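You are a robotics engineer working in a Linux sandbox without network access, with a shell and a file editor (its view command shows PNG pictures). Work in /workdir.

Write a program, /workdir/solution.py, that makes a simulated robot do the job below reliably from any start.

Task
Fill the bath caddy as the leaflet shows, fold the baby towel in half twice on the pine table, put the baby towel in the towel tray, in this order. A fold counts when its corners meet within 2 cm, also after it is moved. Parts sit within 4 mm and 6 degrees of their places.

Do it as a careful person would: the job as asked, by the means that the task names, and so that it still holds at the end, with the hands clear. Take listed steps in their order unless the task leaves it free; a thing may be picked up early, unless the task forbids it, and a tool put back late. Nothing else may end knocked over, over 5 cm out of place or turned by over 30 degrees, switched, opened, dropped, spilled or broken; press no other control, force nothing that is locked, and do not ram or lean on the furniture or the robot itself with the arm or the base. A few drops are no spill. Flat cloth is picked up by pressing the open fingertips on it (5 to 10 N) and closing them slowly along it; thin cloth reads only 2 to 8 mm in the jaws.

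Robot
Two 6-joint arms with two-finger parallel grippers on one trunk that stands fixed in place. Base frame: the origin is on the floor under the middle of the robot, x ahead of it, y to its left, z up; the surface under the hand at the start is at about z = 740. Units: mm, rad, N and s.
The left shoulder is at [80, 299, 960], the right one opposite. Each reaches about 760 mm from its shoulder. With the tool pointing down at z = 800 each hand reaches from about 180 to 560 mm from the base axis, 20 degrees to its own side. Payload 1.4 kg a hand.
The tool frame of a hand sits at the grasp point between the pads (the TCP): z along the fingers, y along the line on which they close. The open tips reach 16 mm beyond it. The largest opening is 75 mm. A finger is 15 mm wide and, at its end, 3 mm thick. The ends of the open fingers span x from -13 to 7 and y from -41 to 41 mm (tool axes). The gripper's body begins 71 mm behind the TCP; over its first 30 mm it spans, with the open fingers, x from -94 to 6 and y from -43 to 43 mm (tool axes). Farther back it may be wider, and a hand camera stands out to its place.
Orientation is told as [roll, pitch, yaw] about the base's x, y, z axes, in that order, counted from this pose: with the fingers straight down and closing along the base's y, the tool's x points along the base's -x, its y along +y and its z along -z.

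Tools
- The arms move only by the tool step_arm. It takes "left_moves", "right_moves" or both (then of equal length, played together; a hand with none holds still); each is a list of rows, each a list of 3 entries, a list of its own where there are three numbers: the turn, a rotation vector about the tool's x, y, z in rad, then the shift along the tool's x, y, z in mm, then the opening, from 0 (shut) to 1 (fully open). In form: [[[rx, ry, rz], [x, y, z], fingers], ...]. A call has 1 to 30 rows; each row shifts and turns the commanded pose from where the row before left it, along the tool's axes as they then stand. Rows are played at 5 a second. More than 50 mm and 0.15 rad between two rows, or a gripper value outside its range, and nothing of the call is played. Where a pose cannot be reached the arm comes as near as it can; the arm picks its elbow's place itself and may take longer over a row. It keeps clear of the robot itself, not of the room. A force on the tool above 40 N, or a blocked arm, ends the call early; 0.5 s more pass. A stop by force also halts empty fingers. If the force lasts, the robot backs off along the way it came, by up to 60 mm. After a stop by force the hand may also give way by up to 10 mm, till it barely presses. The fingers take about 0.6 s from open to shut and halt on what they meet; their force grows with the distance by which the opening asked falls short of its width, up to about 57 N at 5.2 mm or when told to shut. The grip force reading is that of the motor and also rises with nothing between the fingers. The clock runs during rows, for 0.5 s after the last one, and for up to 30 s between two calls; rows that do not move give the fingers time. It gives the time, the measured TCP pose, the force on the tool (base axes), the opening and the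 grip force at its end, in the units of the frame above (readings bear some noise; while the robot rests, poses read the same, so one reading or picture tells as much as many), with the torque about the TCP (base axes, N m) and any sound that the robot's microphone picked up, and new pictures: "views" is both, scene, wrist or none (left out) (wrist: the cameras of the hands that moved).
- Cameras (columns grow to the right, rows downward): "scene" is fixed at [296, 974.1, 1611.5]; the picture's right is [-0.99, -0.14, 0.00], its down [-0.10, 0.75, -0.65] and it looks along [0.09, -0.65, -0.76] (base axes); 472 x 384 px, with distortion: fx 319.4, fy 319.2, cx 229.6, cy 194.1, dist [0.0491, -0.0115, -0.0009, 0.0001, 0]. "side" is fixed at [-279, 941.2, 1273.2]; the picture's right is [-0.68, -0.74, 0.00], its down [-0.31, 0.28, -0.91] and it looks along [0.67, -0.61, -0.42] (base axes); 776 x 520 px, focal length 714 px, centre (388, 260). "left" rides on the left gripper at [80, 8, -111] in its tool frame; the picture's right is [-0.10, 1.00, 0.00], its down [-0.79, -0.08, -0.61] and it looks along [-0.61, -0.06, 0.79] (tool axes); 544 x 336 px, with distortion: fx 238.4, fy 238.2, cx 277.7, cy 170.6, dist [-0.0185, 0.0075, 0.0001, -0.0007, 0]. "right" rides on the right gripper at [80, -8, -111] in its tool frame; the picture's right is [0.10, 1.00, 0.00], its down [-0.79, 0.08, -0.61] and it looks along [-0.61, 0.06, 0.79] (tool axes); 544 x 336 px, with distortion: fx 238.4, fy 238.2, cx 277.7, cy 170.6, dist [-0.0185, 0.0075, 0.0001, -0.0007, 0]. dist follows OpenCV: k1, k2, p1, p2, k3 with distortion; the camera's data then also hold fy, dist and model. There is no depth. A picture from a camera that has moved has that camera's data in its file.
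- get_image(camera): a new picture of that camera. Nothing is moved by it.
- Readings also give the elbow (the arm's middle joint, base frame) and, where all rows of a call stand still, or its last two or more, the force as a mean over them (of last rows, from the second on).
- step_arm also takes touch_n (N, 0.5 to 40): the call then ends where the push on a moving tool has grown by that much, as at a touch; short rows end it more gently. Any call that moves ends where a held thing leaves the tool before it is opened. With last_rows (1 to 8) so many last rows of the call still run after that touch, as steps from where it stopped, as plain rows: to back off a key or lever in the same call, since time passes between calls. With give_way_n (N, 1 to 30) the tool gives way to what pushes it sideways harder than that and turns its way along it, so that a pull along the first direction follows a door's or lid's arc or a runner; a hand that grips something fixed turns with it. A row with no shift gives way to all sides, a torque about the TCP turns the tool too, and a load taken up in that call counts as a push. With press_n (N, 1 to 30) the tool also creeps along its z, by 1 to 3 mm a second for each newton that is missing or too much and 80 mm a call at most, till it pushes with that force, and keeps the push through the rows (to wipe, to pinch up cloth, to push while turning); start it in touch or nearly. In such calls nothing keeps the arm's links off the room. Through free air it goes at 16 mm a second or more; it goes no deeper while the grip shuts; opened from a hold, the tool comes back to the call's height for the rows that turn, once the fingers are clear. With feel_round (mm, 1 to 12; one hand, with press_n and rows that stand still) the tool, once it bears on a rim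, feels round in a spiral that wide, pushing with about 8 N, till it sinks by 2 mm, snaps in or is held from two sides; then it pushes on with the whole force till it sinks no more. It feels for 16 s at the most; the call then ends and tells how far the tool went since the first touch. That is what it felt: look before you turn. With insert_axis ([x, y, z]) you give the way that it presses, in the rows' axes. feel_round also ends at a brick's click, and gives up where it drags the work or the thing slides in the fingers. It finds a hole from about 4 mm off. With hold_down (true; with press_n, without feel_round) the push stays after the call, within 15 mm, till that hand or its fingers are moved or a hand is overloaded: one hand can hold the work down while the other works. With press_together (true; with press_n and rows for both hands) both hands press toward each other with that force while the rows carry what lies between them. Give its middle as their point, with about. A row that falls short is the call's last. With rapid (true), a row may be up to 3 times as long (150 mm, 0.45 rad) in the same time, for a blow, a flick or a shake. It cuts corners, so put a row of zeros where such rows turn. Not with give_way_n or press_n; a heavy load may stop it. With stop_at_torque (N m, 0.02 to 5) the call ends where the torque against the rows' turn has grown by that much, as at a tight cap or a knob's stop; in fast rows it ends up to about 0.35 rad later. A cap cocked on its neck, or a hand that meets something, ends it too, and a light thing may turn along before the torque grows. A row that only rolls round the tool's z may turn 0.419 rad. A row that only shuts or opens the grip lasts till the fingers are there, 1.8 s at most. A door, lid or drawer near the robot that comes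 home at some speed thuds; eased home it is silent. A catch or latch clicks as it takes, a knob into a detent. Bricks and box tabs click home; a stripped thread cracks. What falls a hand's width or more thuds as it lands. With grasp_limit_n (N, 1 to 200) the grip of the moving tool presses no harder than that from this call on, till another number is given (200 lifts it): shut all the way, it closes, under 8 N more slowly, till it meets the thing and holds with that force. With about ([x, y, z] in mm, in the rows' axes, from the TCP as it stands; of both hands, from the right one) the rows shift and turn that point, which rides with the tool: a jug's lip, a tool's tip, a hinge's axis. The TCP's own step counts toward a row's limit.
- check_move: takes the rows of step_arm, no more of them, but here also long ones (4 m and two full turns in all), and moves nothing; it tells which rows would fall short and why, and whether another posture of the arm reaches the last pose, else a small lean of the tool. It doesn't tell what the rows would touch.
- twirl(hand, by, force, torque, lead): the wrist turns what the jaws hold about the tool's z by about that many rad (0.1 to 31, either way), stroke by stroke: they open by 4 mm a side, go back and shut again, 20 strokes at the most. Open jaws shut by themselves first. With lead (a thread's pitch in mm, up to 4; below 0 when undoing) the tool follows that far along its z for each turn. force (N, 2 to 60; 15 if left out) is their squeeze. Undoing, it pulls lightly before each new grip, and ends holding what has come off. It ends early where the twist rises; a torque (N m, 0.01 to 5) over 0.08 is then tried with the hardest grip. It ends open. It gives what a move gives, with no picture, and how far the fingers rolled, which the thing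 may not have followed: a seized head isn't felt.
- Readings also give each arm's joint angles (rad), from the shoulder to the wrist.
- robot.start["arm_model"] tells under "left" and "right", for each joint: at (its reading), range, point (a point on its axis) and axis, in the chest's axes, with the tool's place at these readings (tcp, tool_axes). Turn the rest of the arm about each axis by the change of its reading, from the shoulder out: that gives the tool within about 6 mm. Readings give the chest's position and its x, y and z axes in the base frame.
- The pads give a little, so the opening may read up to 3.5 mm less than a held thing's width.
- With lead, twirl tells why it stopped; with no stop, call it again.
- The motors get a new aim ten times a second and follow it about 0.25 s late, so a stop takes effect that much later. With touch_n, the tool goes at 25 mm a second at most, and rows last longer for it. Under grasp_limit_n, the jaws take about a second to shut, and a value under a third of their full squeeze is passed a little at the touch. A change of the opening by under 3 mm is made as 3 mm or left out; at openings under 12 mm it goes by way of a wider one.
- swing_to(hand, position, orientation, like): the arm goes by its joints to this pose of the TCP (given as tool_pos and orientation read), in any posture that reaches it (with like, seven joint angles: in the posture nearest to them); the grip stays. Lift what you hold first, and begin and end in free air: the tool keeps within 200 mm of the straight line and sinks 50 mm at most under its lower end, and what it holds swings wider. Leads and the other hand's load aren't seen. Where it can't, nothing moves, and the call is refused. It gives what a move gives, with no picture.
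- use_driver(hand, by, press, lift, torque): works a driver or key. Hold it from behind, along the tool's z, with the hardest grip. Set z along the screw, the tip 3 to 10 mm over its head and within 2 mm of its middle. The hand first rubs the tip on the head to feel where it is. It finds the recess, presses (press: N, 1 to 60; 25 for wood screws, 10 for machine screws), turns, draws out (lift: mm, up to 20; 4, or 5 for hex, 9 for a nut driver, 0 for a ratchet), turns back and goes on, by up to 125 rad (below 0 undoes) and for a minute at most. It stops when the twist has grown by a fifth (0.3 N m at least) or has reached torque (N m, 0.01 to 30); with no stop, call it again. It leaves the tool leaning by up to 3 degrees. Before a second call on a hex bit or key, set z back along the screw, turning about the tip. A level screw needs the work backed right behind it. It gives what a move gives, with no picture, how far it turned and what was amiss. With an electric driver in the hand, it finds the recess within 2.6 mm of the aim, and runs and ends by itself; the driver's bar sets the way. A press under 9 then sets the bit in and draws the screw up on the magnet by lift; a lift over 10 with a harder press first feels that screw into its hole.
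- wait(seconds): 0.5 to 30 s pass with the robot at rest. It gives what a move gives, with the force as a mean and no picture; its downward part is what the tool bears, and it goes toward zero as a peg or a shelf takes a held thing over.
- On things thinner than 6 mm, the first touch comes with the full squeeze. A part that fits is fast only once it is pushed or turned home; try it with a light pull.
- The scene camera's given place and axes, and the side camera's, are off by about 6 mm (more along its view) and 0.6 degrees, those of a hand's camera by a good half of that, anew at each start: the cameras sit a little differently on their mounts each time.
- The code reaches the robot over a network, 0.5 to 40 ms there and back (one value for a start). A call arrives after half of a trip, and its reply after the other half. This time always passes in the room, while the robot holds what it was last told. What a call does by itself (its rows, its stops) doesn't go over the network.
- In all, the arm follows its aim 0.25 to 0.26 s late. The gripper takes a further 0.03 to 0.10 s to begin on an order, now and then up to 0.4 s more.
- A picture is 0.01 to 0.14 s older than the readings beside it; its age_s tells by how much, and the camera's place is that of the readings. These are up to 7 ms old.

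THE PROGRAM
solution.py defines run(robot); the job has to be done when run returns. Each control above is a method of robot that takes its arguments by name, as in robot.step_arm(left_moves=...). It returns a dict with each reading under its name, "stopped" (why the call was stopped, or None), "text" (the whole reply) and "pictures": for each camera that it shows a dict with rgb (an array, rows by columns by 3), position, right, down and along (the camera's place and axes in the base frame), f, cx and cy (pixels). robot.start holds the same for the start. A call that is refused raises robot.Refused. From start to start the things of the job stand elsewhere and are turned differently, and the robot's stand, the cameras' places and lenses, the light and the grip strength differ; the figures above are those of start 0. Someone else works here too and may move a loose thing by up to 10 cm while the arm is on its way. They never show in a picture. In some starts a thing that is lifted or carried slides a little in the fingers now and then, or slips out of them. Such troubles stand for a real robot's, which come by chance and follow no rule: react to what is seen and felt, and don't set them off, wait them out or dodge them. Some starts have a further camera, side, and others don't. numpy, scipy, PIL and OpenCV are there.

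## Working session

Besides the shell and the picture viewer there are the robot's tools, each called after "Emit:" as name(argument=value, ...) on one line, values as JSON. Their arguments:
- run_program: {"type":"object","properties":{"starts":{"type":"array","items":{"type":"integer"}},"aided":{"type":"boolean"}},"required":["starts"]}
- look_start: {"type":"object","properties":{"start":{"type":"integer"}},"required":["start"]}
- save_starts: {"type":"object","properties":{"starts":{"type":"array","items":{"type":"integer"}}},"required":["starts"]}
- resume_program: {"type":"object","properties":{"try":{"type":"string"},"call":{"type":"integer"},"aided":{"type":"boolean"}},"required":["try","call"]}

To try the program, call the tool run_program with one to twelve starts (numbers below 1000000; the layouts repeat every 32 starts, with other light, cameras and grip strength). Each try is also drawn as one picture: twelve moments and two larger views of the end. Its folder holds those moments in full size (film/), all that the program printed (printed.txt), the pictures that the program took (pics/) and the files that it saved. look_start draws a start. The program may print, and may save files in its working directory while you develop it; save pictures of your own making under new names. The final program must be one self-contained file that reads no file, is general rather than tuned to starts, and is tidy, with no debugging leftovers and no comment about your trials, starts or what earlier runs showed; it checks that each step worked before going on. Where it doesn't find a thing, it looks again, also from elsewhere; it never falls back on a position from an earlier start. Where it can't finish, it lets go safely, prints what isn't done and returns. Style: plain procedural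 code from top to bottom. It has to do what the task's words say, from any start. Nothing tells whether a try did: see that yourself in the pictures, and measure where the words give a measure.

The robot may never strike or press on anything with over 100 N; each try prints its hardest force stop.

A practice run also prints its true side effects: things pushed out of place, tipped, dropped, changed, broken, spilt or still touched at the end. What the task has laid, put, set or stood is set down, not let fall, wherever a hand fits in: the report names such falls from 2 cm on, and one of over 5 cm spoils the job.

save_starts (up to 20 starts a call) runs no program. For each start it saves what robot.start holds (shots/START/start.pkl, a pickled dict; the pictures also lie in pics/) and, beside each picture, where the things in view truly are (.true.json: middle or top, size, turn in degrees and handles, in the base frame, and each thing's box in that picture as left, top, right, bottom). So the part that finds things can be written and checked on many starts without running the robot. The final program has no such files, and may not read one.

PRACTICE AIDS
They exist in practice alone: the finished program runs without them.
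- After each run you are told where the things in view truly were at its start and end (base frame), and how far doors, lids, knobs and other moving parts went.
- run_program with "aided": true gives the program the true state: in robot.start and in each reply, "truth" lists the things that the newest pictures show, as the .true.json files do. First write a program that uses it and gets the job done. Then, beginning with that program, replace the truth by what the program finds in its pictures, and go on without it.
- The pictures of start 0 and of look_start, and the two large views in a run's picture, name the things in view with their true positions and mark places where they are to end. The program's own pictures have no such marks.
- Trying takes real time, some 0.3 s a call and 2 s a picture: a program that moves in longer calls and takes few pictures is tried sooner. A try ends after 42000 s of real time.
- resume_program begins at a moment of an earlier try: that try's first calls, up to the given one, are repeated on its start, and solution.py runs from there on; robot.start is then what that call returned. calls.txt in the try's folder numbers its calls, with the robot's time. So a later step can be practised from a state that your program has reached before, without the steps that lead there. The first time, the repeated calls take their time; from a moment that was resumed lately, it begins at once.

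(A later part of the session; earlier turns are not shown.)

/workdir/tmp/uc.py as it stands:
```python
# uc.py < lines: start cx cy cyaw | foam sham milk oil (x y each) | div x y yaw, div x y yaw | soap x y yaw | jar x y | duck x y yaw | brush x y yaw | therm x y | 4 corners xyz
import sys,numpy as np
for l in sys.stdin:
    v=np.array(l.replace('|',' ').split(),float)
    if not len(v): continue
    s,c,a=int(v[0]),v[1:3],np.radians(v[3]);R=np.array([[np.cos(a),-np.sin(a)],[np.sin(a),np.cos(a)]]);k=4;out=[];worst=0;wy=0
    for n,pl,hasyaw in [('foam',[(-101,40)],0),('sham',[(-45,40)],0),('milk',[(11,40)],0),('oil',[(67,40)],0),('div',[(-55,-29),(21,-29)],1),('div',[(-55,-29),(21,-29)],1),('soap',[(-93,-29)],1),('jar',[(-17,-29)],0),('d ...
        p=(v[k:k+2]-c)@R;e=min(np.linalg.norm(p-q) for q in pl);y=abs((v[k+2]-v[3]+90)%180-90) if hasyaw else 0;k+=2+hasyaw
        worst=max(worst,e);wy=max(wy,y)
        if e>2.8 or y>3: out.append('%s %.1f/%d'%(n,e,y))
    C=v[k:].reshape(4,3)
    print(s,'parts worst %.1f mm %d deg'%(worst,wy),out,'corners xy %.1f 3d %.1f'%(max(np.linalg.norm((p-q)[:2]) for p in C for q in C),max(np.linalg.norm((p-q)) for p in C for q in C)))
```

Emit:
run_program(starts=[1060,1061,1062,1063,1064,1065,1066,1067,1074,1075,1086,1087])

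```text
start 1060: the program ran to its end; ended at 1411 s after 866 calls; force stops 0; side effects: none; picture: runs/143_start1060/film.png
truly, at the start (base frame, mm): bath caddy middle [539.0, 335.0, 760.0], turned -95.0 degrees; bath foam bottle middle [460.0, 696.0, 802.0], turned -129.0 degrees; shampoo bottle middle [263.0, 418.0, 799.0], turned -34.0 degrees; body milk bottle middle [398.0, 594.0, 794.0], turned -154.0 degrees; massage oil bottle middle [353.0, 758.0, 789.0], turned 15.0 degrees; caddy divider middle [390.0, 489.0, 769.0], turned -122.0 degrees; caddy divider middle [362.0, 444.0, 769.0], turned -122.0 degrees; baby soap middle [248.0, 296.0, 752.0], turned -93.0 degrees; cream jar middle [630.0, 552.0, 763.0], turned -100.0 degrees; little duck middle [358.0, 310.0, 764.0], turned -79.0 degrees; baby hairbrush middle [251.0, 207.0, 805.0], turned -80.0 degrees; bath thermometer middle [311.0, 221.0, 797.0], turned -80.0 degrees; baby towel middle [388.0, 58.0, 745.0], its own corners [[225.0, 191.0, 748.0], [216.0, -66.0, 743.0], [552.0, -55.0, 743.0], [561.0, 172.0, 743.0]], 95% lying open; pine table top [595.0, 200.0, 740.0], turned -90.0 degrees; towel tray top [491.0, -267.0, 744.0], turned -57.0 degrees; brush block middle [281.0, 215.0, 756.0], turned -80.0 degrees
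truly, at the end (base frame, mm): bath caddy middle [539.0, 335.0, 760.0], turned -95.0 degrees; bath foam bottle middle [587.0, 431.0, 808.0], turned -160.0 degrees; shampoo bottle middle [583.0, 376.0, 805.0], turned -55.0 degrees; body milk bottle middle [578.0, 321.0, 800.0], turned -129.0 degrees; massage oil bottle middle [574.0, 265.0, 795.0], turned -50.0 degrees; caddy divider middle [516.0, 393.0, 769.0], turned -95.0 degrees; caddy divider middle [507.0, 317.0, 769.0], turned -95.0 degrees; baby soap middle [519.0, 431.0, 758.0], turned -95.0 degrees; cream jar middle [512.0, 354.0, 769.0], turned -55.0 degrees; little duck middle [505.0, 277.0, 770.0], turned -96.0 degrees; baby hairbrush middle [494.0, 219.0, 806.0], turned -96.0 degrees; bath thermometer middle [565.0, 216.0, 798.0], turned -39.0 degrees; baby towel middle [483.0, -252.0, 756.0], its own corners [[498.0, -158.0, 754.0], [505.0, -153.0, 760.0], [509.0, -164.0, 768.0], [501.0, -158.0, 747.0]], 27% lying open; pine table top [595.0, 200.0, 740.0], turned -90.0 degrees; towel tray top [491.0, -267.0, 744.0], turned -57.0 degrees; brush block middle [288.0, 197.0, 756.0], turned -75.0 degrees
The caddy is filled, and the towel lies folded in the tray. Not done: nothing.

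start 1061: the program ran to its end; ended at 1322 s after 835 calls; force stops 1, the hardest at 40 N; side effects: none; picture: runs/143_start1061/film.png
truly, at the start (base frame, mm): bath caddy middle [469.0, 328.0, 760.0], turned -89.0 degrees; bath foam bottle middle [634.0, 426.0, 802.0], turned -35.0 degrees; shampoo bottle middle [381.0, 678.0, 799.0], turned -38.0 degrees; body milk bottle middle [454.0, 510.0, 794.0], turned 0.0 degrees; massage oil bottle middle [525.0, 513.0, 789.0], turned 46.0 degrees; caddy divider middle [292.0, 632.0, 769.0], turned -107.0 degrees; caddy divider middle [277.0, 582.0, 769.0], turned -107.0 degrees; baby soap middle [284.0, 479.0, 752.0], turned -9.0 degrees; cream jar middle [466.0, 585.0, 763.0], turned -153.0 degrees; little duck middle [333.0, 367.0, 764.0], turned 167.0 degrees; baby hairbrush middle [235.0, 258.0, 805.0], turned -96.0 degrees; bath thermometer middle [297.0, 254.0, 797.0], turned -96.0 degrees; baby towel middle [458.0, 71.0, 745.0], its own corners [[289.0, 198.0, 743.0], [292.0, -60.0, 743.0], [628.0, -32.0, 743.0], [623.0, 194.0, 743.0]], 95% lying open; pine table top [595.0, 200.0, 740.0], turned -90.0 degrees; towel tray top [469.0, -257.0, 744.0], turned -80.0 degrees; slotted block middle [284.0, 607.0, 750.0], turned -107.0 degrees
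truly, at the end (base frame, mm): bath caddy middle [469.0, 328.0, 760.0], turned -89.0 degrees; bath foam bottle middle [508.0, 429.0, 808.0], turned -29.0 degrees; shampoo bottle middle [510.0, 372.0, 805.0], turned -144.0 degrees; body milk bottle middle [511.0, 317.0, 800.0], turned -78.0 degrees; massage oil bottle middle [511.0, 262.0, 795.0], turned 93.0 degrees; caddy divider middle [441.0, 306.0, 769.0], turned -89.0 degrees; caddy divider middle [440.0, 382.0, 769.0], turned -89.0 degrees; baby soap middle [440.0, 419.0, 758.0], turned 91.0 degrees; cream jar middle [440.0, 344.0, 769.0], turned -131.0 degrees; little duck middle [442.0, 269.0, 770.0], turned -88.0 degrees; baby hairbrush middle [436.0, 208.0, 806.0], turned -90.0 degrees; bath thermometer middle [509.0, 211.0, 798.0], turned -78.0 degrees; baby towel middle [463.0, -241.0, 756.0], its own corners [[517.0, -160.0, 754.0], [518.0, -159.0, 760.0], [524.0, -170.0, 766.0], [520.0, -160.0, 747.0]], 26% lying open; pine table top [595.0, 200.0, 740.0], turned -90.0 degrees; towel tray top [469.0, -257.0, 744.0], turned -80.0 degrees; brush block middle [280.0, 255.0, 756.0], turned -95.0 degrees
While handling the towel: stopped in row 9 (left hand): the force on the tool passed its limit at 40 N (the readings are from after the stop); the commanded pose is now the measured one
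The caddy is filled, and the towel lies folded in the tray. Not done: nothing.

start 1062: the program ran to its end; ended at 1473 s after 917 calls; force stops 0; side effects: none; picture: runs/143_start1062/film.png
truly, at the start (base frame, mm): bath caddy middle [474.0, 358.0, 760.0], turned 83.0 degrees; bath foam bottle middle [594.0, 589.0, 802.0], turned 166.0 degrees; shampoo bottle middle [546.0, 655.0, 799.0], turned 29.0 degrees; body milk bottle middle [494.0, 732.0, 794.0], turned -86.0 degrees; massage oil bottle middle [499.0, 593.0, 789.0], turned 119.0 degrees; caddy divider middle [320.0, 660.0, 769.0], turned -79.0 degrees; caddy divider middle [329.0, 609.0, 769.0], turned -79.0 degrees; baby soap middle [233.0, 658.0, 752.0], turned -117.0 degrees; cream jar middle [298.0, 346.0, 763.0], turned 42.0 degrees; little duck middle [308.0, 445.0, 764.0], turned -141.0 degrees; baby hairbrush middle [270.0, 245.0, 805.0], turned -118.0 degrees; bath thermometer middle [326.0, 218.0, 797.0], turned -118.0 degrees; baby towel middle [410.0, 50.0, 745.0], its own corners [[241.0, 178.0, 743.0], [243.0, -81.0, 743.0], [579.0, -56.0, 743.0], [579.0, 169.0, 743.0]], 97% lying open; pine table top [595.0, 200.0, 740.0], turned -90.0 degrees; towel tray top [469.0, -255.0, 744.0], turned -92.0 degrees; slotted block middle [325.0, 635.0, 750.0], turned -79.0 degrees
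truly, at the end (base frame, mm): bath caddy middle [474.0, 358.0, 760.0], turned 83.0 degrees; bath foam bottle middle [423.0, 261.0, 808.0], turned 123.0 degrees; shampoo bottle middle [430.0, 317.0, 805.0], turned -51.0 degrees; body milk bottle middle [436.0, 373.0, 800.0], turned -162.0 degrees; massage oil bottle middle [441.0, 428.0, 795.0], turned 152.0 degrees; caddy divider middle [505.0, 376.0, 769.0], turned -96.0 degrees; caddy divider middle [496.0, 300.0, 769.0], turned -96.0 degrees; baby soap middle [491.0, 264.0, 758.0], turned 83.0 degrees; cream jar middle [502.0, 337.0, 769.0], turned 102.0 degrees; little duck middle [511.0, 414.0, 770.0], turned 83.0 degrees; baby hairbrush middle [522.0, 472.0, 806.0], turned 84.0 degrees; bath thermometer middle [451.0, 476.0, 798.0], turned -36.0 degrees; baby towel middle [463.0, -243.0, 756.0], its own corners [[523.0, -170.0, 754.0], [518.0, -169.0, 760.0], [530.0, -179.0, 771.0], [529.0, -171.0, 747.0]], 27% lying open; pine table top [595.0, 200.0, 740.0], turned -90.0 degrees; towel tray top [469.0, -255.0, 744.0], turned -92.0 degrees; brush block middle [304.0, 229.0, 756.0], turned -118.0 degrees
The caddy is filled, and the towel lies folded in the tray. Not done: nothing.

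start 1063: the program ran to its end; ended at 1366 s after 849 calls; force stops 0; side effects: none; picture: runs/143_start1063/film.png
truly, at the start (base frame, mm): bath caddy middle [459.0, 408.0, 760.0], turned -90.0 degrees; bath foam bottle middle [514.0, 700.0, 802.0], turned -79.0 degrees; shampoo bottle middle [585.0, 541.0, 799.0], turned -164.0 degrees; body milk bottle middle [582.0, 612.0, 794.0], turned 33.0 degrees; massage oil bottle middle [290.0, 719.0, 789.0], turned -95.0 degrees; caddy divider middle [387.0, 637.0, 769.0], turned -109.0 degrees; caddy divider middle [370.0, 588.0, 769.0], turned -109.0 degrees; baby soap middle [393.0, 764.0, 752.0], turned -64.0 degrees; cream jar middle [303.0, 440.0, 763.0], turned 54.0 degrees; little duck middle [489.0, 610.0, 764.0], turned -173.0 degrees; baby hairbrush middle [277.0, 333.0, 805.0], turned -70.0 degrees; bath thermometer middle [334.0, 358.0, 797.0], turned -70.0 degrees; baby towel middle [455.0, 97.0, 745.0], its own corners [[292.0, 234.0, 743.0], [281.0, -25.0, 743.0], [618.0, -18.0, 743.0], [630.0, 208.0, 743.0]], 95% lying open; pine table top [595.0, 250.0, 740.0], turned -90.0 degrees; towel tray top [418.0, -204.0, 744.0], turned -110.0 degrees; towel tray middle [418.0, -204.0, 754.0], turned -110.0 degrees
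truly, at the end (base frame, mm): bath caddy middle [459.0, 408.0, 760.0], turned -90.0 degrees; bath foam bottle middle [500.0, 508.0, 808.0], turned -83.0 degrees; shampoo bottle middle [499.0, 453.0, 805.0], turned -121.0 degrees; body milk bottle middle [500.0, 396.0, 800.0], turned 32.0 degrees; massage oil bottle middle [500.0, 340.0, 795.0], turned 162.0 degrees; caddy divider middle [429.0, 463.0, 769.0], turned -90.0 degrees; caddy divider middle [431.0, 387.0, 769.0], turned -90.0 degrees; baby soap middle [430.0, 498.0, 758.0], turned -91.0 degrees; cream jar middle [429.0, 423.0, 769.0], turned 112.0 degrees; little duck middle [429.0, 350.0, 770.0], turned -89.0 degrees; baby hairbrush middle [425.0, 289.0, 806.0], turned -89.0 degrees; bath thermometer middle [497.0, 291.0, 798.0], turned -112.0 degrees; baby towel middle [417.0, -189.0, 756.0], its own corners [[493.0, -138.0, 760.0], [496.0, -130.0, 776.0], [502.0, -143.0, 772.0], [496.0, -140.0, 747.0]], 27% lying open; pine table top [595.0, 250.0, 740.0], turned -90.0 degrees; towel tray top [418.0, -204.0, 744.0], turned -110.0 degrees; brush block middle [313.0, 349.0, 756.0], turned -69.0 degrees
The caddy is filled, and the towel lies folded in the tray. Not done: nothing.

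start 1064: the program ran to its end; ended at 1780 s after 1065 calls; force stops 0; side effects: none; picture: runs/143_start1064/film.png
truly, at the start (base frame, mm): bath caddy middle [609.0, 425.0, 760.0], turned -110.0 degrees; bath foam bottle middle [429.0, 813.0, 802.0], turned -140.0 degrees; shampoo bottle middle [636.0, 680.0, 799.0], turned -35.0 degrees; body milk bottle middle [454.0, 548.0, 794.0], turned 171.0 degrees; massage oil bottle middle [529.0, 692.0, 789.0], turned -123.0 degrees; caddy divider middle [377.0, 646.0, 769.0], turned -93.0 degrees; caddy divider middle [374.0, 594.0, 769.0], turned -93.0 degrees; baby soap middle [436.0, 396.0, 752.0], turned -131.0 degrees; cream jar middle [512.0, 810.0, 763.0], turned 98.0 degrees; little duck middle [370.0, 494.0, 764.0], turned 167.0 degrees; baby hairbrush middle [387.0, 281.0, 805.0], turned -73.0 degrees; bath thermometer middle [446.0, 302.0, 797.0], turned -73.0 degrees; baby towel middle [490.0, 90.0, 745.0], its own corners [[313.0, 207.0, 743.0], [332.0, -51.0, 743.0], [665.0, -5.0, 743.0], [651.0, 220.0, 743.0]], 96% lying open; pine table top [695.0, 250.0, 740.0], turned -90.0 degrees; towel tray top [477.0, -176.0, 744.0], turned -101.0 degrees; towel tray middle [477.0, -176.0, 754.0], turned -101.0 degrees
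truly, at the end (base frame, mm): bath caddy middle [608.0, 425.0, 760.0], turned -110.0 degrees; bath foam bottle middle [681.0, 507.0, 808.0], turned 163.0 degrees; shampoo bottle middle [660.0, 453.0, 805.0], turned -99.0 degrees; body milk bottle middle [641.0, 400.0, 800.0], turned 127.0 degrees; massage oil bottle middle [623.0, 347.0, 795.0], turned -170.0 degrees; caddy divider middle [573.0, 416.0, 769.0], turned -110.0 degrees; caddy divider middle [599.0, 487.0, 769.0], turned -110.0 degrees; baby soap middle [613.0, 523.0, 758.0], turned -112.0 degrees; cream jar middle [586.0, 450.0, 769.0], turned 72.0 degrees; little duck middle [563.0, 381.0, 770.0], turned -114.0 degrees; baby hairbrush middle [535.0, 325.0, 806.0], turned -110.0 degrees; bath thermometer middle [602.0, 303.0, 798.0], turned -74.0 degrees; baby towel middle [464.0, -181.0, 756.0], its own corners [[528.0, -114.0, 755.0], [531.0, -113.0, 760.0], [538.0, -125.0, 776.0], [533.0, -116.0, 747.0]], 27% lying open; pine table top [695.0, 250.0, 740.0], turned -90.0 degrees; towel tray top [475.0, -193.0, 744.0], turned -101.0 degrees; brush block middle [420.0, 292.0, 756.0], turned -71.0 degrees
The caddy is filled, and the towel lies folded in the tray. Not done: nothing.

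start 1065: the program ran to its end; ended at 1383 s after 871 calls; force stops 0; side effects: none; picture: runs/143_start1065/film.png
truly, at the start (base frame, mm): bath caddy middle [472.0, 343.0, 760.0], turned 91.0 degrees; bath foam bottle middle [541.0, 531.0, 802.0], turned 93.0 degrees; shampoo bottle middle [327.0, 718.0, 799.0], turned 21.0 degrees; body milk bottle middle [541.0, 587.0, 794.0], turned -12.0 degrees; massage oil bottle middle [227.0, 472.0, 789.0], turned -21.0 degrees; caddy divider middle [291.0, 609.0, 769.0], turned -74.0 degrees; caddy divider middle [305.0, 559.0, 769.0], turned -74.0 degrees; baby soap middle [277.0, 318.0, 752.0], turned 53.0 degrees; cream jar middle [317.0, 424.0, 763.0], turned 111.0 degrees; little duck middle [402.0, 662.0, 764.0], turned -44.0 degrees; baby hairbrush middle [291.0, 219.0, 805.0], turned -95.0 degrees; bath thermometer middle [353.0, 217.0, 797.0], turned -95.0 degrees; baby towel middle [441.0, 36.0, 745.0], its own corners [[271.0, 164.0, 743.0], [274.0, -95.0, 743.0], [610.0, -70.0, 743.0], [610.0, 156.0, 743.0]], 95% lying open; pine table top [595.0, 200.0, 740.0], turned -90.0 degrees; towel tray top [494.0, -277.0, 744.0], turned -69.0 degrees; slotted block middle [298.0, 584.0, 750.0], turned -74.0 degrees
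truly, at the end (base frame, mm): bath caddy middle [472.0, 343.0, 760.0], turned 91.0 degrees; bath foam bottle middle [436.0, 240.0, 808.0], turned 16.0 degrees; shampoo bottle middle [434.0, 298.0, 805.0], turned 24.0 degrees; body milk bottle middle [431.0, 353.0, 800.0], turned -101.0 degrees; massage oil bottle middle [431.0, 408.0, 795.0], turned -50.0 degrees; caddy divider middle [502.0, 288.0, 769.0], turned -88.0 degrees; caddy divider middle [502.0, 365.0, 769.0], turned -89.0 degrees; baby soap middle [503.0, 252.0, 758.0], turned -89.0 degrees; cream jar middle [503.0, 326.0, 769.0], turned 20.0 degrees; little duck middle [501.0, 403.0, 770.0], turned 91.0 degrees; baby hairbrush middle [504.0, 462.0, 806.0], turned 91.0 degrees; bath thermometer middle [433.0, 459.0, 798.0], turned 4.0 degrees; baby towel middle [482.0, -267.0, 756.0], its own corners [[516.0, -176.0, 754.0], [515.0, -175.0, 760.0], [522.0, -184.0, 765.0], [522.0, -175.0, 747.0]], 27% lying open; pine table top [595.0, 200.0, 740.0], turned -90.0 degrees; towel tray top [494.0, -277.0, 744.0], turned -69.0 degrees; brush block middle [327.0, 218.0, 756.0], turned -93.0 degrees
The caddy is filled, and the towel lies folded in the tray. Not done: nothing.

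start 1066: the program ran to its end; ended at 1436 s after 929 calls; force stops 0; side effects: none; picture: runs/143_start1066/film.png
truly, at the start (base frame, mm): bath caddy middle [509.0, 408.0, 760.0], turned -90.0 degrees; bath foam bottle middle [640.0, 632.0, 802.0], turned 59.0 degrees; shampoo bottle middle [447.0, 669.0, 799.0], turned 23.0 degrees; body milk bottle middle [631.0, 406.0, 794.0], turned -1.0 degrees; massage oil bottle middle [287.0, 553.0, 789.0], turned -96.0 degrees; caddy divider middle [318.0, 673.0, 769.0], turned -83.0 degrees; caddy divider middle [325.0, 622.0, 769.0], turned -83.0 degrees; baby soap middle [361.0, 499.0, 752.0], turned -90.0 degrees; cream jar middle [613.0, 723.0, 763.0], turned -1.0 degrees; little duck middle [292.0, 465.0, 764.0], turned 53.0 degrees; baby hairbrush middle [305.0, 357.0, 805.0], turned -74.0 degrees; bath thermometer middle [363.0, 377.0, 797.0], turned -74.0 degrees; baby towel middle [440.0, 95.0, 745.0], its own corners [[278.0, 233.0, 743.0], [266.0, -26.0, 743.0], [602.0, -21.0, 743.0], [616.0, 205.0, 743.0]], 96% lying open; pine table top [645.0, 250.0, 740.0], turned -90.0 degrees; towel tray top [416.0, -143.0, 744.0], turned -85.0 degrees; slotted block middle [322.0, 648.0, 750.0], turned -83.0 degrees
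truly, at the end (base frame, mm): bath caddy middle [509.0, 408.0, 760.0], turned -90.0 degrees; bath foam bottle middle [550.0, 509.0, 808.0], turned 46.0 degrees; shampoo bottle middle [550.0, 454.0, 805.0], turned 26.0 degrees; body milk bottle middle [550.0, 396.0, 800.0], turned 23.0 degrees; massage oil bottle middle [550.0, 340.0, 795.0], turned 112.0 degrees; caddy divider middle [480.0, 387.0, 769.0], turned -90.0 degrees; caddy divider middle [479.0, 463.0, 769.0], turned -90.0 degrees; baby soap middle [480.0, 503.0, 758.0], turned -91.0 degrees; cream jar middle [482.0, 426.0, 769.0], turned 52.0 degrees; little duck middle [480.0, 350.0, 770.0], turned -88.0 degrees; baby hairbrush middle [473.0, 289.0, 806.0], turned -90.0 degrees; bath thermometer middle [547.0, 293.0, 798.0], turned -83.0 degrees; baby towel middle [409.0, -129.0, 756.0], its own corners [[465.0, -51.0, 753.0], [468.0, -49.0, 764.0], [474.0, -57.0, 765.0], [469.0, -52.0, 747.0]], 27% lying open; pine table top [645.0, 250.0, 740.0], turned -90.0 degrees; towel tray top [416.0, -143.0, 744.0], turned -85.0 degrees; brush block middle [337.0, 367.0, 756.0], turned -73.0 degrees
The caddy is filled, and the towel lies folded in the tray. Not done: nothing.

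start 1067: the program ran to its end; ended at 1712 s after 1041 calls; force stops 1, the hardest at 46 N; side effects: none; picture: runs/143_start1067/film.png
truly, at the start (base frame, mm): bath caddy middle [606.0, 350.0, 760.0], turned -90.0 degrees; bath foam bottle middle [449.0, 554.0, 802.0], turned 113.0 degrees; shampoo bottle middle [614.0, 670.0, 799.0], turned -124.0 degrees; body milk bottle middle [303.0, 633.0, 794.0], turned 131.0 degrees; massage oil bottle middle [478.0, 221.0, 789.0], turned -81.0 degrees; caddy divider middle [321.0, 496.0, 769.0], turned -61.0 degrees; caddy divider middle [346.0, 451.0, 769.0], turned -61.0 degrees; baby soap middle [550.0, 559.0, 752.0], turned 12.0 degrees; cream jar middle [345.0, 342.0, 763.0], turned -174.0 degrees; little duck middle [487.0, 451.0, 764.0], turned 87.0 degrees; baby hairbrush middle [330.0, 195.0, 805.0], turned -91.0 degrees; bath thermometer middle [392.0, 197.0, 797.0], turned -91.0 degrees; baby towel middle [428.0, 9.0, 745.0], its own corners [[259.0, 138.0, 743.0], [260.0, -122.0, 743.0], [596.0, -98.0, 743.0], [597.0, 128.0, 743.0]], 94% lying open; pine table top [645.0, 150.0, 740.0], turned -90.0 degrees; towel tray top [526.0, -322.0, 744.0], turned -116.0 degrees; brush block middle [361.0, 197.0, 756.0], turned -91.0 degrees
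truly, at the end (base frame, mm): bath caddy middle [606.0, 350.0, 760.0], turned -90.0 degrees; bath foam bottle middle [644.0, 450.0, 808.0], turned 88.0 degrees; shampoo bottle middle [645.0, 395.0, 805.0], turned -148.0 degrees; body milk bottle middle [647.0, 339.0, 800.0], turned 106.0 degrees; massage oil bottle middle [646.0, 283.0, 795.0], turned -48.0 degrees; caddy divider middle [577.0, 328.0, 769.0], turned -90.0 degrees; caddy divider middle [575.0, 404.0, 769.0], turned -90.0 degrees; baby soap middle [576.0, 443.0, 758.0], turned 90.0 degrees; cream jar middle [576.0, 367.0, 769.0], turned -154.0 degrees; little duck middle [578.0, 290.0, 770.0], turned -90.0 degrees; baby hairbrush middle [572.0, 230.0, 806.0], turned -89.0 degrees; bath thermometer middle [644.0, 235.0, 798.0], turned -71.0 degrees; baby towel middle [534.0, -308.0, 756.0], its own corners [[624.0, -273.0, 753.0], [620.0, -270.0, 758.0], [622.0, -282.0, 774.0], [628.0, -276.0, 747.0]], 27% lying open; pine table top [645.0, 150.0, 740.0], turned -90.0 degrees; towel tray top [526.0, -322.0, 744.0], turned -116.0 degrees; slotted block middle [334.0, 473.0, 750.0], turned -61.0 degrees
While working the jaws: stopped in row 1 (left hand): the force on the tool passed its limit at 46 N (the readings are from after the stop); the commanded pose is now the measured one
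The caddy is filled, and the towel lies folded in the tray. Not done: nothing.

start 1074: the program ran to its end; ended at 1423 s after 896 calls; force stops 0; side effects: none; picture: runs/143_start1074/film.png
truly, at the start (base frame, mm): bath caddy middle [492.0, 425.0, 760.0], turned -98.0 degrees; bath foam bottle middle [597.0, 729.0, 802.0], turned 87.0 degrees; shampoo bottle middle [433.0, 609.0, 799.0], turned -11.0 degrees; body milk bottle middle [359.0, 558.0, 794.0], turned -136.0 degrees; massage oil bottle middle [365.0, 407.0, 789.0], turned 169.0 degrees; caddy divider middle [317.0, 724.0, 769.0], turned -87.0 degrees; caddy divider middle [319.0, 672.0, 769.0], turned -87.0 degrees; baby soap middle [217.0, 711.0, 752.0], turned 177.0 degrees; cream jar middle [215.0, 570.0, 763.0], turned 36.0 degrees; little duck middle [253.0, 446.0, 764.0], turned -166.0 degrees; baby hairbrush middle [203.0, 316.0, 805.0], turned -70.0 degrees; bath thermometer middle [260.0, 340.0, 797.0], turned -70.0 degrees; baby towel middle [384.0, 155.0, 745.0], its own corners [[211.0, 279.0, 743.0], [220.0, 19.0, 743.0], [555.0, 53.0, 743.0], [550.0, 279.0, 743.0]], 95% lying open; pine table top [545.0, 300.0, 740.0], turned -90.0 degrees; towel tray top [381.0, -110.0, 744.0], turned -76.0 degrees; towel tray middle [381.0, -110.0, 754.0], turned -76.0 degrees
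truly, at the end (base frame, mm): bath caddy middle [492.0, 425.0, 760.0], turned -98.0 degrees; bath foam bottle middle [544.0, 518.0, 808.0], turned 68.0 degrees; shampoo bottle middle [539.0, 464.0, 805.0], turned -3.0 degrees; body milk bottle middle [531.0, 409.0, 800.0], turned -100.0 degrees; massage oil bottle middle [523.0, 352.0, 795.0], turned 91.0 degrees; caddy divider middle [459.0, 408.0, 769.0], turned -98.0 degrees; caddy divider middle [471.0, 483.0, 769.0], turned -98.0 degrees; baby soap middle [476.0, 522.0, 758.0], turned -97.0 degrees; cream jar middle [464.0, 446.0, 769.0], turned 59.0 degrees; little duck middle [454.0, 371.0, 770.0], turned -99.0 degrees; baby hairbrush middle [440.0, 312.0, 806.0], turned -99.0 degrees; bath thermometer middle [513.0, 304.0, 798.0], turned -123.0 degrees; baby towel middle [375.0, -121.0, 756.0], its own corners [[415.0, -35.0, 755.0], [419.0, -33.0, 761.0], [425.0, -41.0, 771.0], [420.0, -35.0, 747.0]], 27% lying open; pine table top [545.0, 300.0, 740.0], turned -90.0 degrees; towel tray top [387.0, -132.0, 744.0], turned -76.0 degrees; brush block middle [239.0, 330.0, 756.0], turned -69.0 degrees
The caddy is filled, and the towel lies folded in the tray. Not done: nothing.

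start 1075: the program ran to its end; ended at 1628 s after 991 calls; force stops 0; side effects: none; picture: runs/143_start1075/film.png
truly, at the start (base frame, mm): bath caddy middle [559.0, 358.0, 760.0], turned -90.0 degrees; bath foam bottle middle [680.0, 443.0, 802.0], turned -100.0 degrees; shampoo bottle middle [680.0, 542.0, 799.0], turned 16.0 degrees; body milk bottle middle [313.0, 601.0, 794.0], turned -131.0 degrees; massage oil bottle middle [398.0, 331.0, 789.0], turned -97.0 degrees; caddy divider middle [434.0, 567.0, 769.0], turned -96.0 degrees; caddy divider middle [429.0, 516.0, 769.0], turned -96.0 degrees; baby soap middle [534.0, 633.0, 752.0], turned 151.0 degrees; cream jar middle [347.0, 451.0, 763.0], turned -85.0 degrees; little duck middle [551.0, 539.0, 764.0], turned 176.0 degrees; baby hairbrush middle [345.0, 252.0, 805.0], turned -110.0 degrees; bath thermometer middle [405.0, 233.0, 797.0], turned -110.0 degrees; baby towel middle [575.0, 58.0, 745.0], its own corners [[410.0, 192.0, 743.0], [403.0, -67.0, 743.0], [740.0, -54.0, 743.0], [748.0, 172.0, 743.0]], 95% lying open; pine table top [695.0, 200.0, 740.0], turned -90.0 degrees; towel tray top [543.0, -216.0, 744.0], turned -103.0 degrees; brush block middle [376.0, 244.0, 756.0], turned -110.0 degrees
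truly, at the end (base frame, mm): bath caddy middle [559.0, 358.0, 760.0], turned -90.0 degrees; bath foam bottle middle [599.0, 459.0, 808.0], turned -85.0 degrees; shampoo bottle middle [598.0, 402.0, 805.0], turned 50.0 degrees; body milk bottle middle [600.0, 347.0, 800.0], turned -147.0 degrees; massage oil bottle middle [599.0, 291.0, 795.0], turned -110.0 degrees; caddy divider middle [529.0, 413.0, 769.0], turned -90.0 degrees; caddy divider middle [530.0, 337.0, 769.0], turned -90.0 degrees; baby soap middle [529.0, 448.0, 758.0], turned -90.0 degrees; cream jar middle [529.0, 375.0, 769.0], turned -60.0 degrees; little duck middle [531.0, 298.0, 770.0], turned -90.0 degrees; baby hairbrush middle [523.0, 240.0, 806.0], turned -89.0 degrees; bath thermometer middle [597.0, 241.0, 798.0], turned -101.0 degrees; baby towel middle [538.0, -209.0, 757.0], its own corners [[609.0, -148.0, 755.0], [608.0, -142.0, 754.0], [613.0, -146.0, 773.0], [616.0, -154.0, 747.0]], 27% lying open; pine table top [695.0, 200.0, 740.0], turned -90.0 degrees; towel tray top [543.0, -216.0, 744.0], turned -103.0 degrees; brush block middle [379.0, 242.0, 756.0], turned -111.0 degrees
The caddy is filled, and the towel lies folded in the tray. Not done: nothing.

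start 1086: the program ran to its end; ended at 1279 s after 806 calls; force stops 0; side effects: none; picture: runs/143_start1086/film.png
truly, at the start (base frame, mm): bath caddy middle [547.0, 278.0, 760.0], turned -90.0 degrees; bath foam bottle middle [741.0, 368.0, 802.0], turned -3.0 degrees; shampoo bottle middle [651.0, 606.0, 799.0], turned 52.0 degrees; body milk bottle middle [556.0, 579.0, 794.0], turned -13.0 degrees; massage oil bottle middle [302.0, 624.0, 789.0], turned -148.0 degrees; caddy divider middle [319.0, 497.0, 769.0], turned -71.0 degrees; caddy divider middle [336.0, 448.0, 769.0], turned -71.0 degrees; baby soap middle [547.0, 459.0, 752.0], turned 23.0 degrees; cream jar middle [404.0, 360.0, 763.0], turned 4.0 degrees; little duck middle [443.0, 488.0, 764.0], turned -135.0 degrees; baby hairbrush middle [312.0, 244.0, 805.0], turned -127.0 degrees; bath thermometer middle [363.0, 209.0, 797.0], turned -127.0 degrees; baby towel middle [480.0, 6.0, 745.0], its own corners [[298.0, 116.0, 743.0], [328.0, -142.0, 743.0], [659.0, -82.0, 743.0], [636.0, 143.0, 743.0]], 96% lying open; pine table top [645.0, 150.0, 740.0], turned -90.0 degrees; towel tray top [545.0, -323.0, 744.0], turned -98.0 degrees; brush block middle [338.0, 227.0, 756.0], turned -127.0 degrees
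truly, at the end (base frame, mm): bath caddy middle [547.0, 278.0, 760.0], turned -90.0 degrees; bath foam bottle middle [587.0, 377.0, 808.0], turned 39.0 degrees; shampoo bottle middle [588.0, 323.0, 805.0], turned 69.0 degrees; body milk bottle middle [586.0, 266.0, 800.0], turned 4.0 degrees; massage oil bottle middle [587.0, 211.0, 795.0], turned 160.0 degrees; caddy divider middle [518.0, 333.0, 769.0], turned -90.0 degrees; caddy divider middle [518.0, 257.0, 769.0], turned -90.0 degrees; baby soap middle [518.0, 370.0, 758.0], turned 89.0 degrees; cream jar middle [517.0, 295.0, 769.0], turned -98.0 degrees; little duck middle [519.0, 218.0, 770.0], turned -88.0 degrees; baby hairbrush middle [512.0, 159.0, 806.0], turned -90.0 degrees; bath thermometer middle [584.0, 161.0, 798.0], turned -114.0 degrees; baby towel middle [544.0, -307.0, 756.0], its own corners [[619.0, -245.0, 754.0], [620.0, -244.0, 760.0], [622.0, -254.0, 765.0], [625.0, -251.0, 747.0]], 27% lying open; pine table top [645.0, 150.0, 740.0], turned -90.0 degrees; towel tray top [545.0, -323.0, 744.0], turned -98.0 degrees; slotted block middle [328.0, 472.0, 750.0], turned -72.0 degrees
The caddy is filled, and the towel lies folded in the tray. Not done: nothing.

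start 1087: the program ran to its end; ended at 1614 s after 940 calls; force stops 0; side effects: none; picture: runs/143_start1087/film.png
truly, at the start (base frame, mm): bath caddy middle [509.0, 408.0, 760.0], turned -90.0 degrees; bath foam bottle middle [723.0, 521.0, 802.0], turned 11.0 degrees; shampoo bottle middle [512.0, 754.0, 799.0], turned -78.0 degrees; body milk bottle middle [631.0, 451.0, 794.0], turned 102.0 degrees; massage oil bottle middle [339.0, 673.0, 789.0], turned -131.0 degrees; caddy divider middle [443.0, 653.0, 769.0], turned -120.0 degrees; caddy divider middle [417.0, 607.0, 769.0], turned -120.0 degrees; baby soap middle [578.0, 628.0, 752.0], turned 126.0 degrees; cream jar middle [303.0, 498.0, 763.0], turned -23.0 degrees; little duck middle [382.0, 453.0, 764.0], turned -96.0 degrees; baby hairbrush middle [327.0, 341.0, 805.0], turned -98.0 degrees; bath thermometer middle [389.0, 334.0, 797.0], turned -98.0 degrees; baby towel middle [475.0, 118.0, 745.0], its own corners [[301.0, 240.0, 743.0], [313.0, -19.0, 743.0], [647.0, 18.0, 743.0], [640.0, 244.0, 743.0]], 95% lying open; pine table top [645.0, 250.0, 740.0], turned -90.0 degrees; towel tray top [560.0, -205.0, 744.0], turned -59.0 degrees; slotted block middle [430.0, 630.0, 750.0], turned -120.0 degrees
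truly, at the end (base frame, mm): bath caddy middle [509.0, 408.0, 760.0], turned -90.0 degrees; bath foam bottle middle [548.0, 508.0, 808.0], turned 27.0 degrees; shampoo bottle middle [550.0, 453.0, 805.0], turned -50.0 degrees; body milk bottle middle [550.0, 397.0, 800.0], turned 140.0 degrees; massage oil bottle middle [550.0, 341.0, 795.0], turned -129.0 degrees; caddy divider middle [481.0, 463.0, 769.0], turned -90.0 degrees; caddy divider middle [480.0, 387.0, 769.0], turned -90.0 degrees; baby soap middle [479.0, 500.0, 758.0], turned -90.0 degrees; cream jar middle [480.0, 424.0, 769.0], turned 27.0 degrees; little duck middle [481.0, 349.0, 770.0], turned -90.0 degrees; baby hairbrush middle [475.0, 289.0, 806.0], turned -88.0 degrees; bath thermometer middle [547.0, 292.0, 798.0], turned -100.0 degrees; baby towel middle [549.0, -196.0, 756.0], its own corners [[565.0, -100.0, 755.0], [563.0, -100.0, 761.0], [570.0, -109.0, 775.0], [569.0, -99.0, 747.0]], 27% lying open; pine table top [645.0, 250.0, 740.0], turned -90.0 degrees; towel tray top [560.0, -205.0, 744.0], turned -59.0 degrees; brush block middle [362.0, 339.0, 756.0], turned -99.0 degrees
The caddy is filled, and the towel lies folded in the tray. Not done: nothing.
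```

```bash
cd /workdir/tmp; python3 uc.py <<'E'
1060 539 335 -95 587 431 583 376 578 321 574 265 516 393 -95 507 317 -95 519 431 -95 512 354 505 277 -96 494 219 -96 565 216 498 -158 754 505 -153 760 509 -164 768 501 -158 747
1061 469 328 -89 508 429 510 372 511 317 511 262 441 306 -89 440 382 -89 440 419 91 440 344 442 269 -88 436 208 -90 509 211 517 -160 754 518 -159 760 524 -170 766 520 -160 747
1062 474 358 83 423 261 430 317 436 373 441 428 505 376 -96 496 300 -96 491 264 83 502 337 511 414 83 522 472 84 451 476 523 -170 754 518 -169 760 530 -179 771 529 -171 747
1063 459 408 -90 500 508 499 453 500 396 500 340 429 463 -90 431 387 -90 430 498 -91 429 423 429 350 -89 425 289 -89 497 291 493 -138 760 496 -130 776 502 -143 772 496 -140 747
1064 608 425 -110 681 507 660 453 641 400 623 347 573 416 -110 599 487 -110 613 523 -112 586 450 563 381 -114 535 325 -110 602 303 528 -114 755 531 -113 760 538 -125 776 533 -116 747
1065 472 343 91 436 240 434 298 431 353 431 408 502 288 -88 502 365 -89 503 252 -89 503 326 501 403 91 504 462 91 433 459 516 -176 754 515 -175 760 522 -184 765 522 -175 747
1066 509 408 -90 550 509 550 454 550 396 550 340 480 387 -90 479 463 -90 480 503 -91 482 426 480 350 -88 473 289 -90 547 293 465 -51 753 468 -49 764 474 -57 765 469 -52 747
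1067 606 350 -90 644 450 645 395 647 339 646 283 577 328 -90 575 404 -90 576 443 90 576 367 578 290 -90 572 230 -89 644 235 624 -273 753 620 -270 758 622 -282 774 628 -276 747
1074 492 425 -98 544 518 539 464 531 409 523 352 459 408 -98 471 483 -98 476 522 -97 464 446 454 371 -99 440 312 -99 513 304 415 -35 755 419 -33 761 425 -41 771 420 -35 747
1075 559 358 -90 599 459 598 402 600 347 599 291 529 413 -90 530 337 -90 529 448 -90 529 375 531 298 -90 523 240 -89 597 241 609 -148 755 608 -142 754 613 -146 773 616 -154 747
1086 547 278 -90 587 377 588 323 586 266 587 211 518 333 -90 518 257 -90 518 370 89 517 295 519 218 -88 512 159 -90 584 161 619 -245 754 620 -244 760 622 -254 765 625 -251 747
1087 509 408 -90 548 508 550 453 550 397 550 341 481 463 -90 480 387 -90 479 500 -90 480 424 481 349 -90 475 289 -88 547 292 565 -100 755 563 -100 761 570 -109 775 569 -99 747
E
cd /workdir
python3 - <<'P'
import cv2,glob,numpy as np
ims=[cv2.putText(cv2.resize(cv2.imread(d+'/film.png')[600:,640:],(400,250)),d[-4:],(4,20),0,.7,(0,0,255),2) for d in sorted(glob.glob('/workdir/runs/143_*'))]
cv2.imwrite('/workdir/tmp/a.png',np.vstack([np.hstack(ims[i:i+4]) for i in (0,4,8)]))
P
```

```text
1060 parts worst 1.8 mm 1 deg [] corners xy 12.5 3d 23.3
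1061 parts worst 2.5 mm 1 deg [] corners xy 12.5 3d 21.8
1062 parts worst 2.0 mm 1 deg [] corners xy 15.6 3d 25.3
1063 parts worst 3.0 mm 1 deg ['soap 3.0/1'] corners xy 14.3 3d 30.7
1064 parts worst 2.9 mm 4 deg ['duck 2.9/4'] corners xy 14.9 3d 30.8
1065 parts worst 2.6 mm 1 deg [] corners xy 11.4 3d 20.1
1066 parts worst 2.2 mm 2 deg [] corners xy 10.8 3d 19.3
1067 parts worst 2.2 mm 1 deg [] corners xy 12.2 3d 28.3
1074 parts worst 2.2 mm 1 deg [] corners xy 11.7 3d 25.2
1075 parts worst 3.2 mm 1 deg ['soap 3.2/0'] corners xy 14.4 3d 27.4
1086 parts worst 2.0 mm 2 deg [] corners xy 10.2 3d 18.5
1087 parts worst 1.4 mm 2 deg [] corners xy 11.4 3d 29.7
```

View /workdir/tmp/a.png

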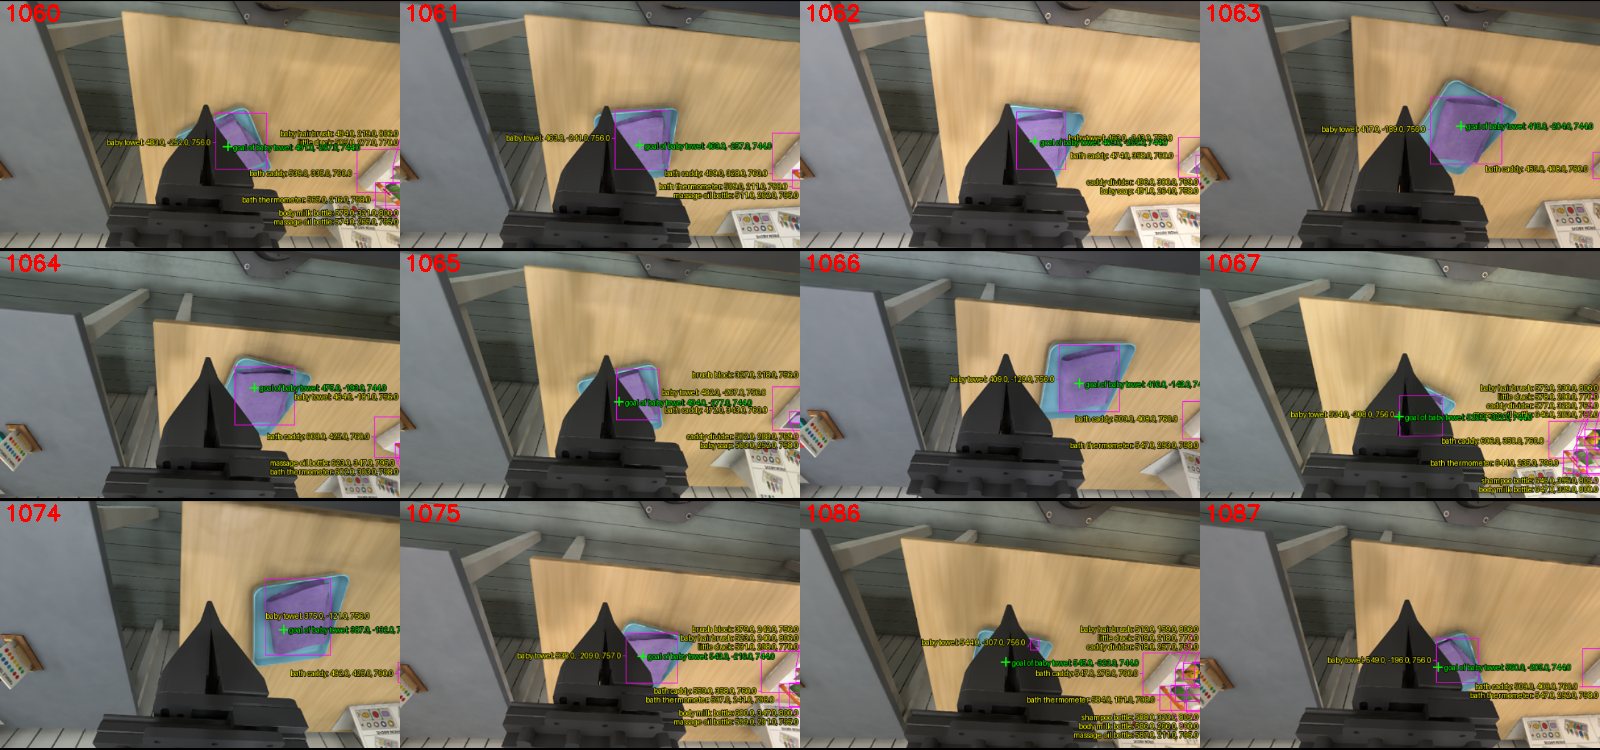

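```bash
cd /workdir; for r in 141_start1036 142_start1055 143_start1087; do cmp solution.py runs/$r/solution.py && echo "same as $r"; done; grep -nE 'open\(|pickle|truth|imread|imwrite|np\.load|/workdir' solution.py || echo "no file access, no truth"
```

```text
same as 141_start1036
same as 142_start1055
same as 143_start1087
no file access, no truth
```

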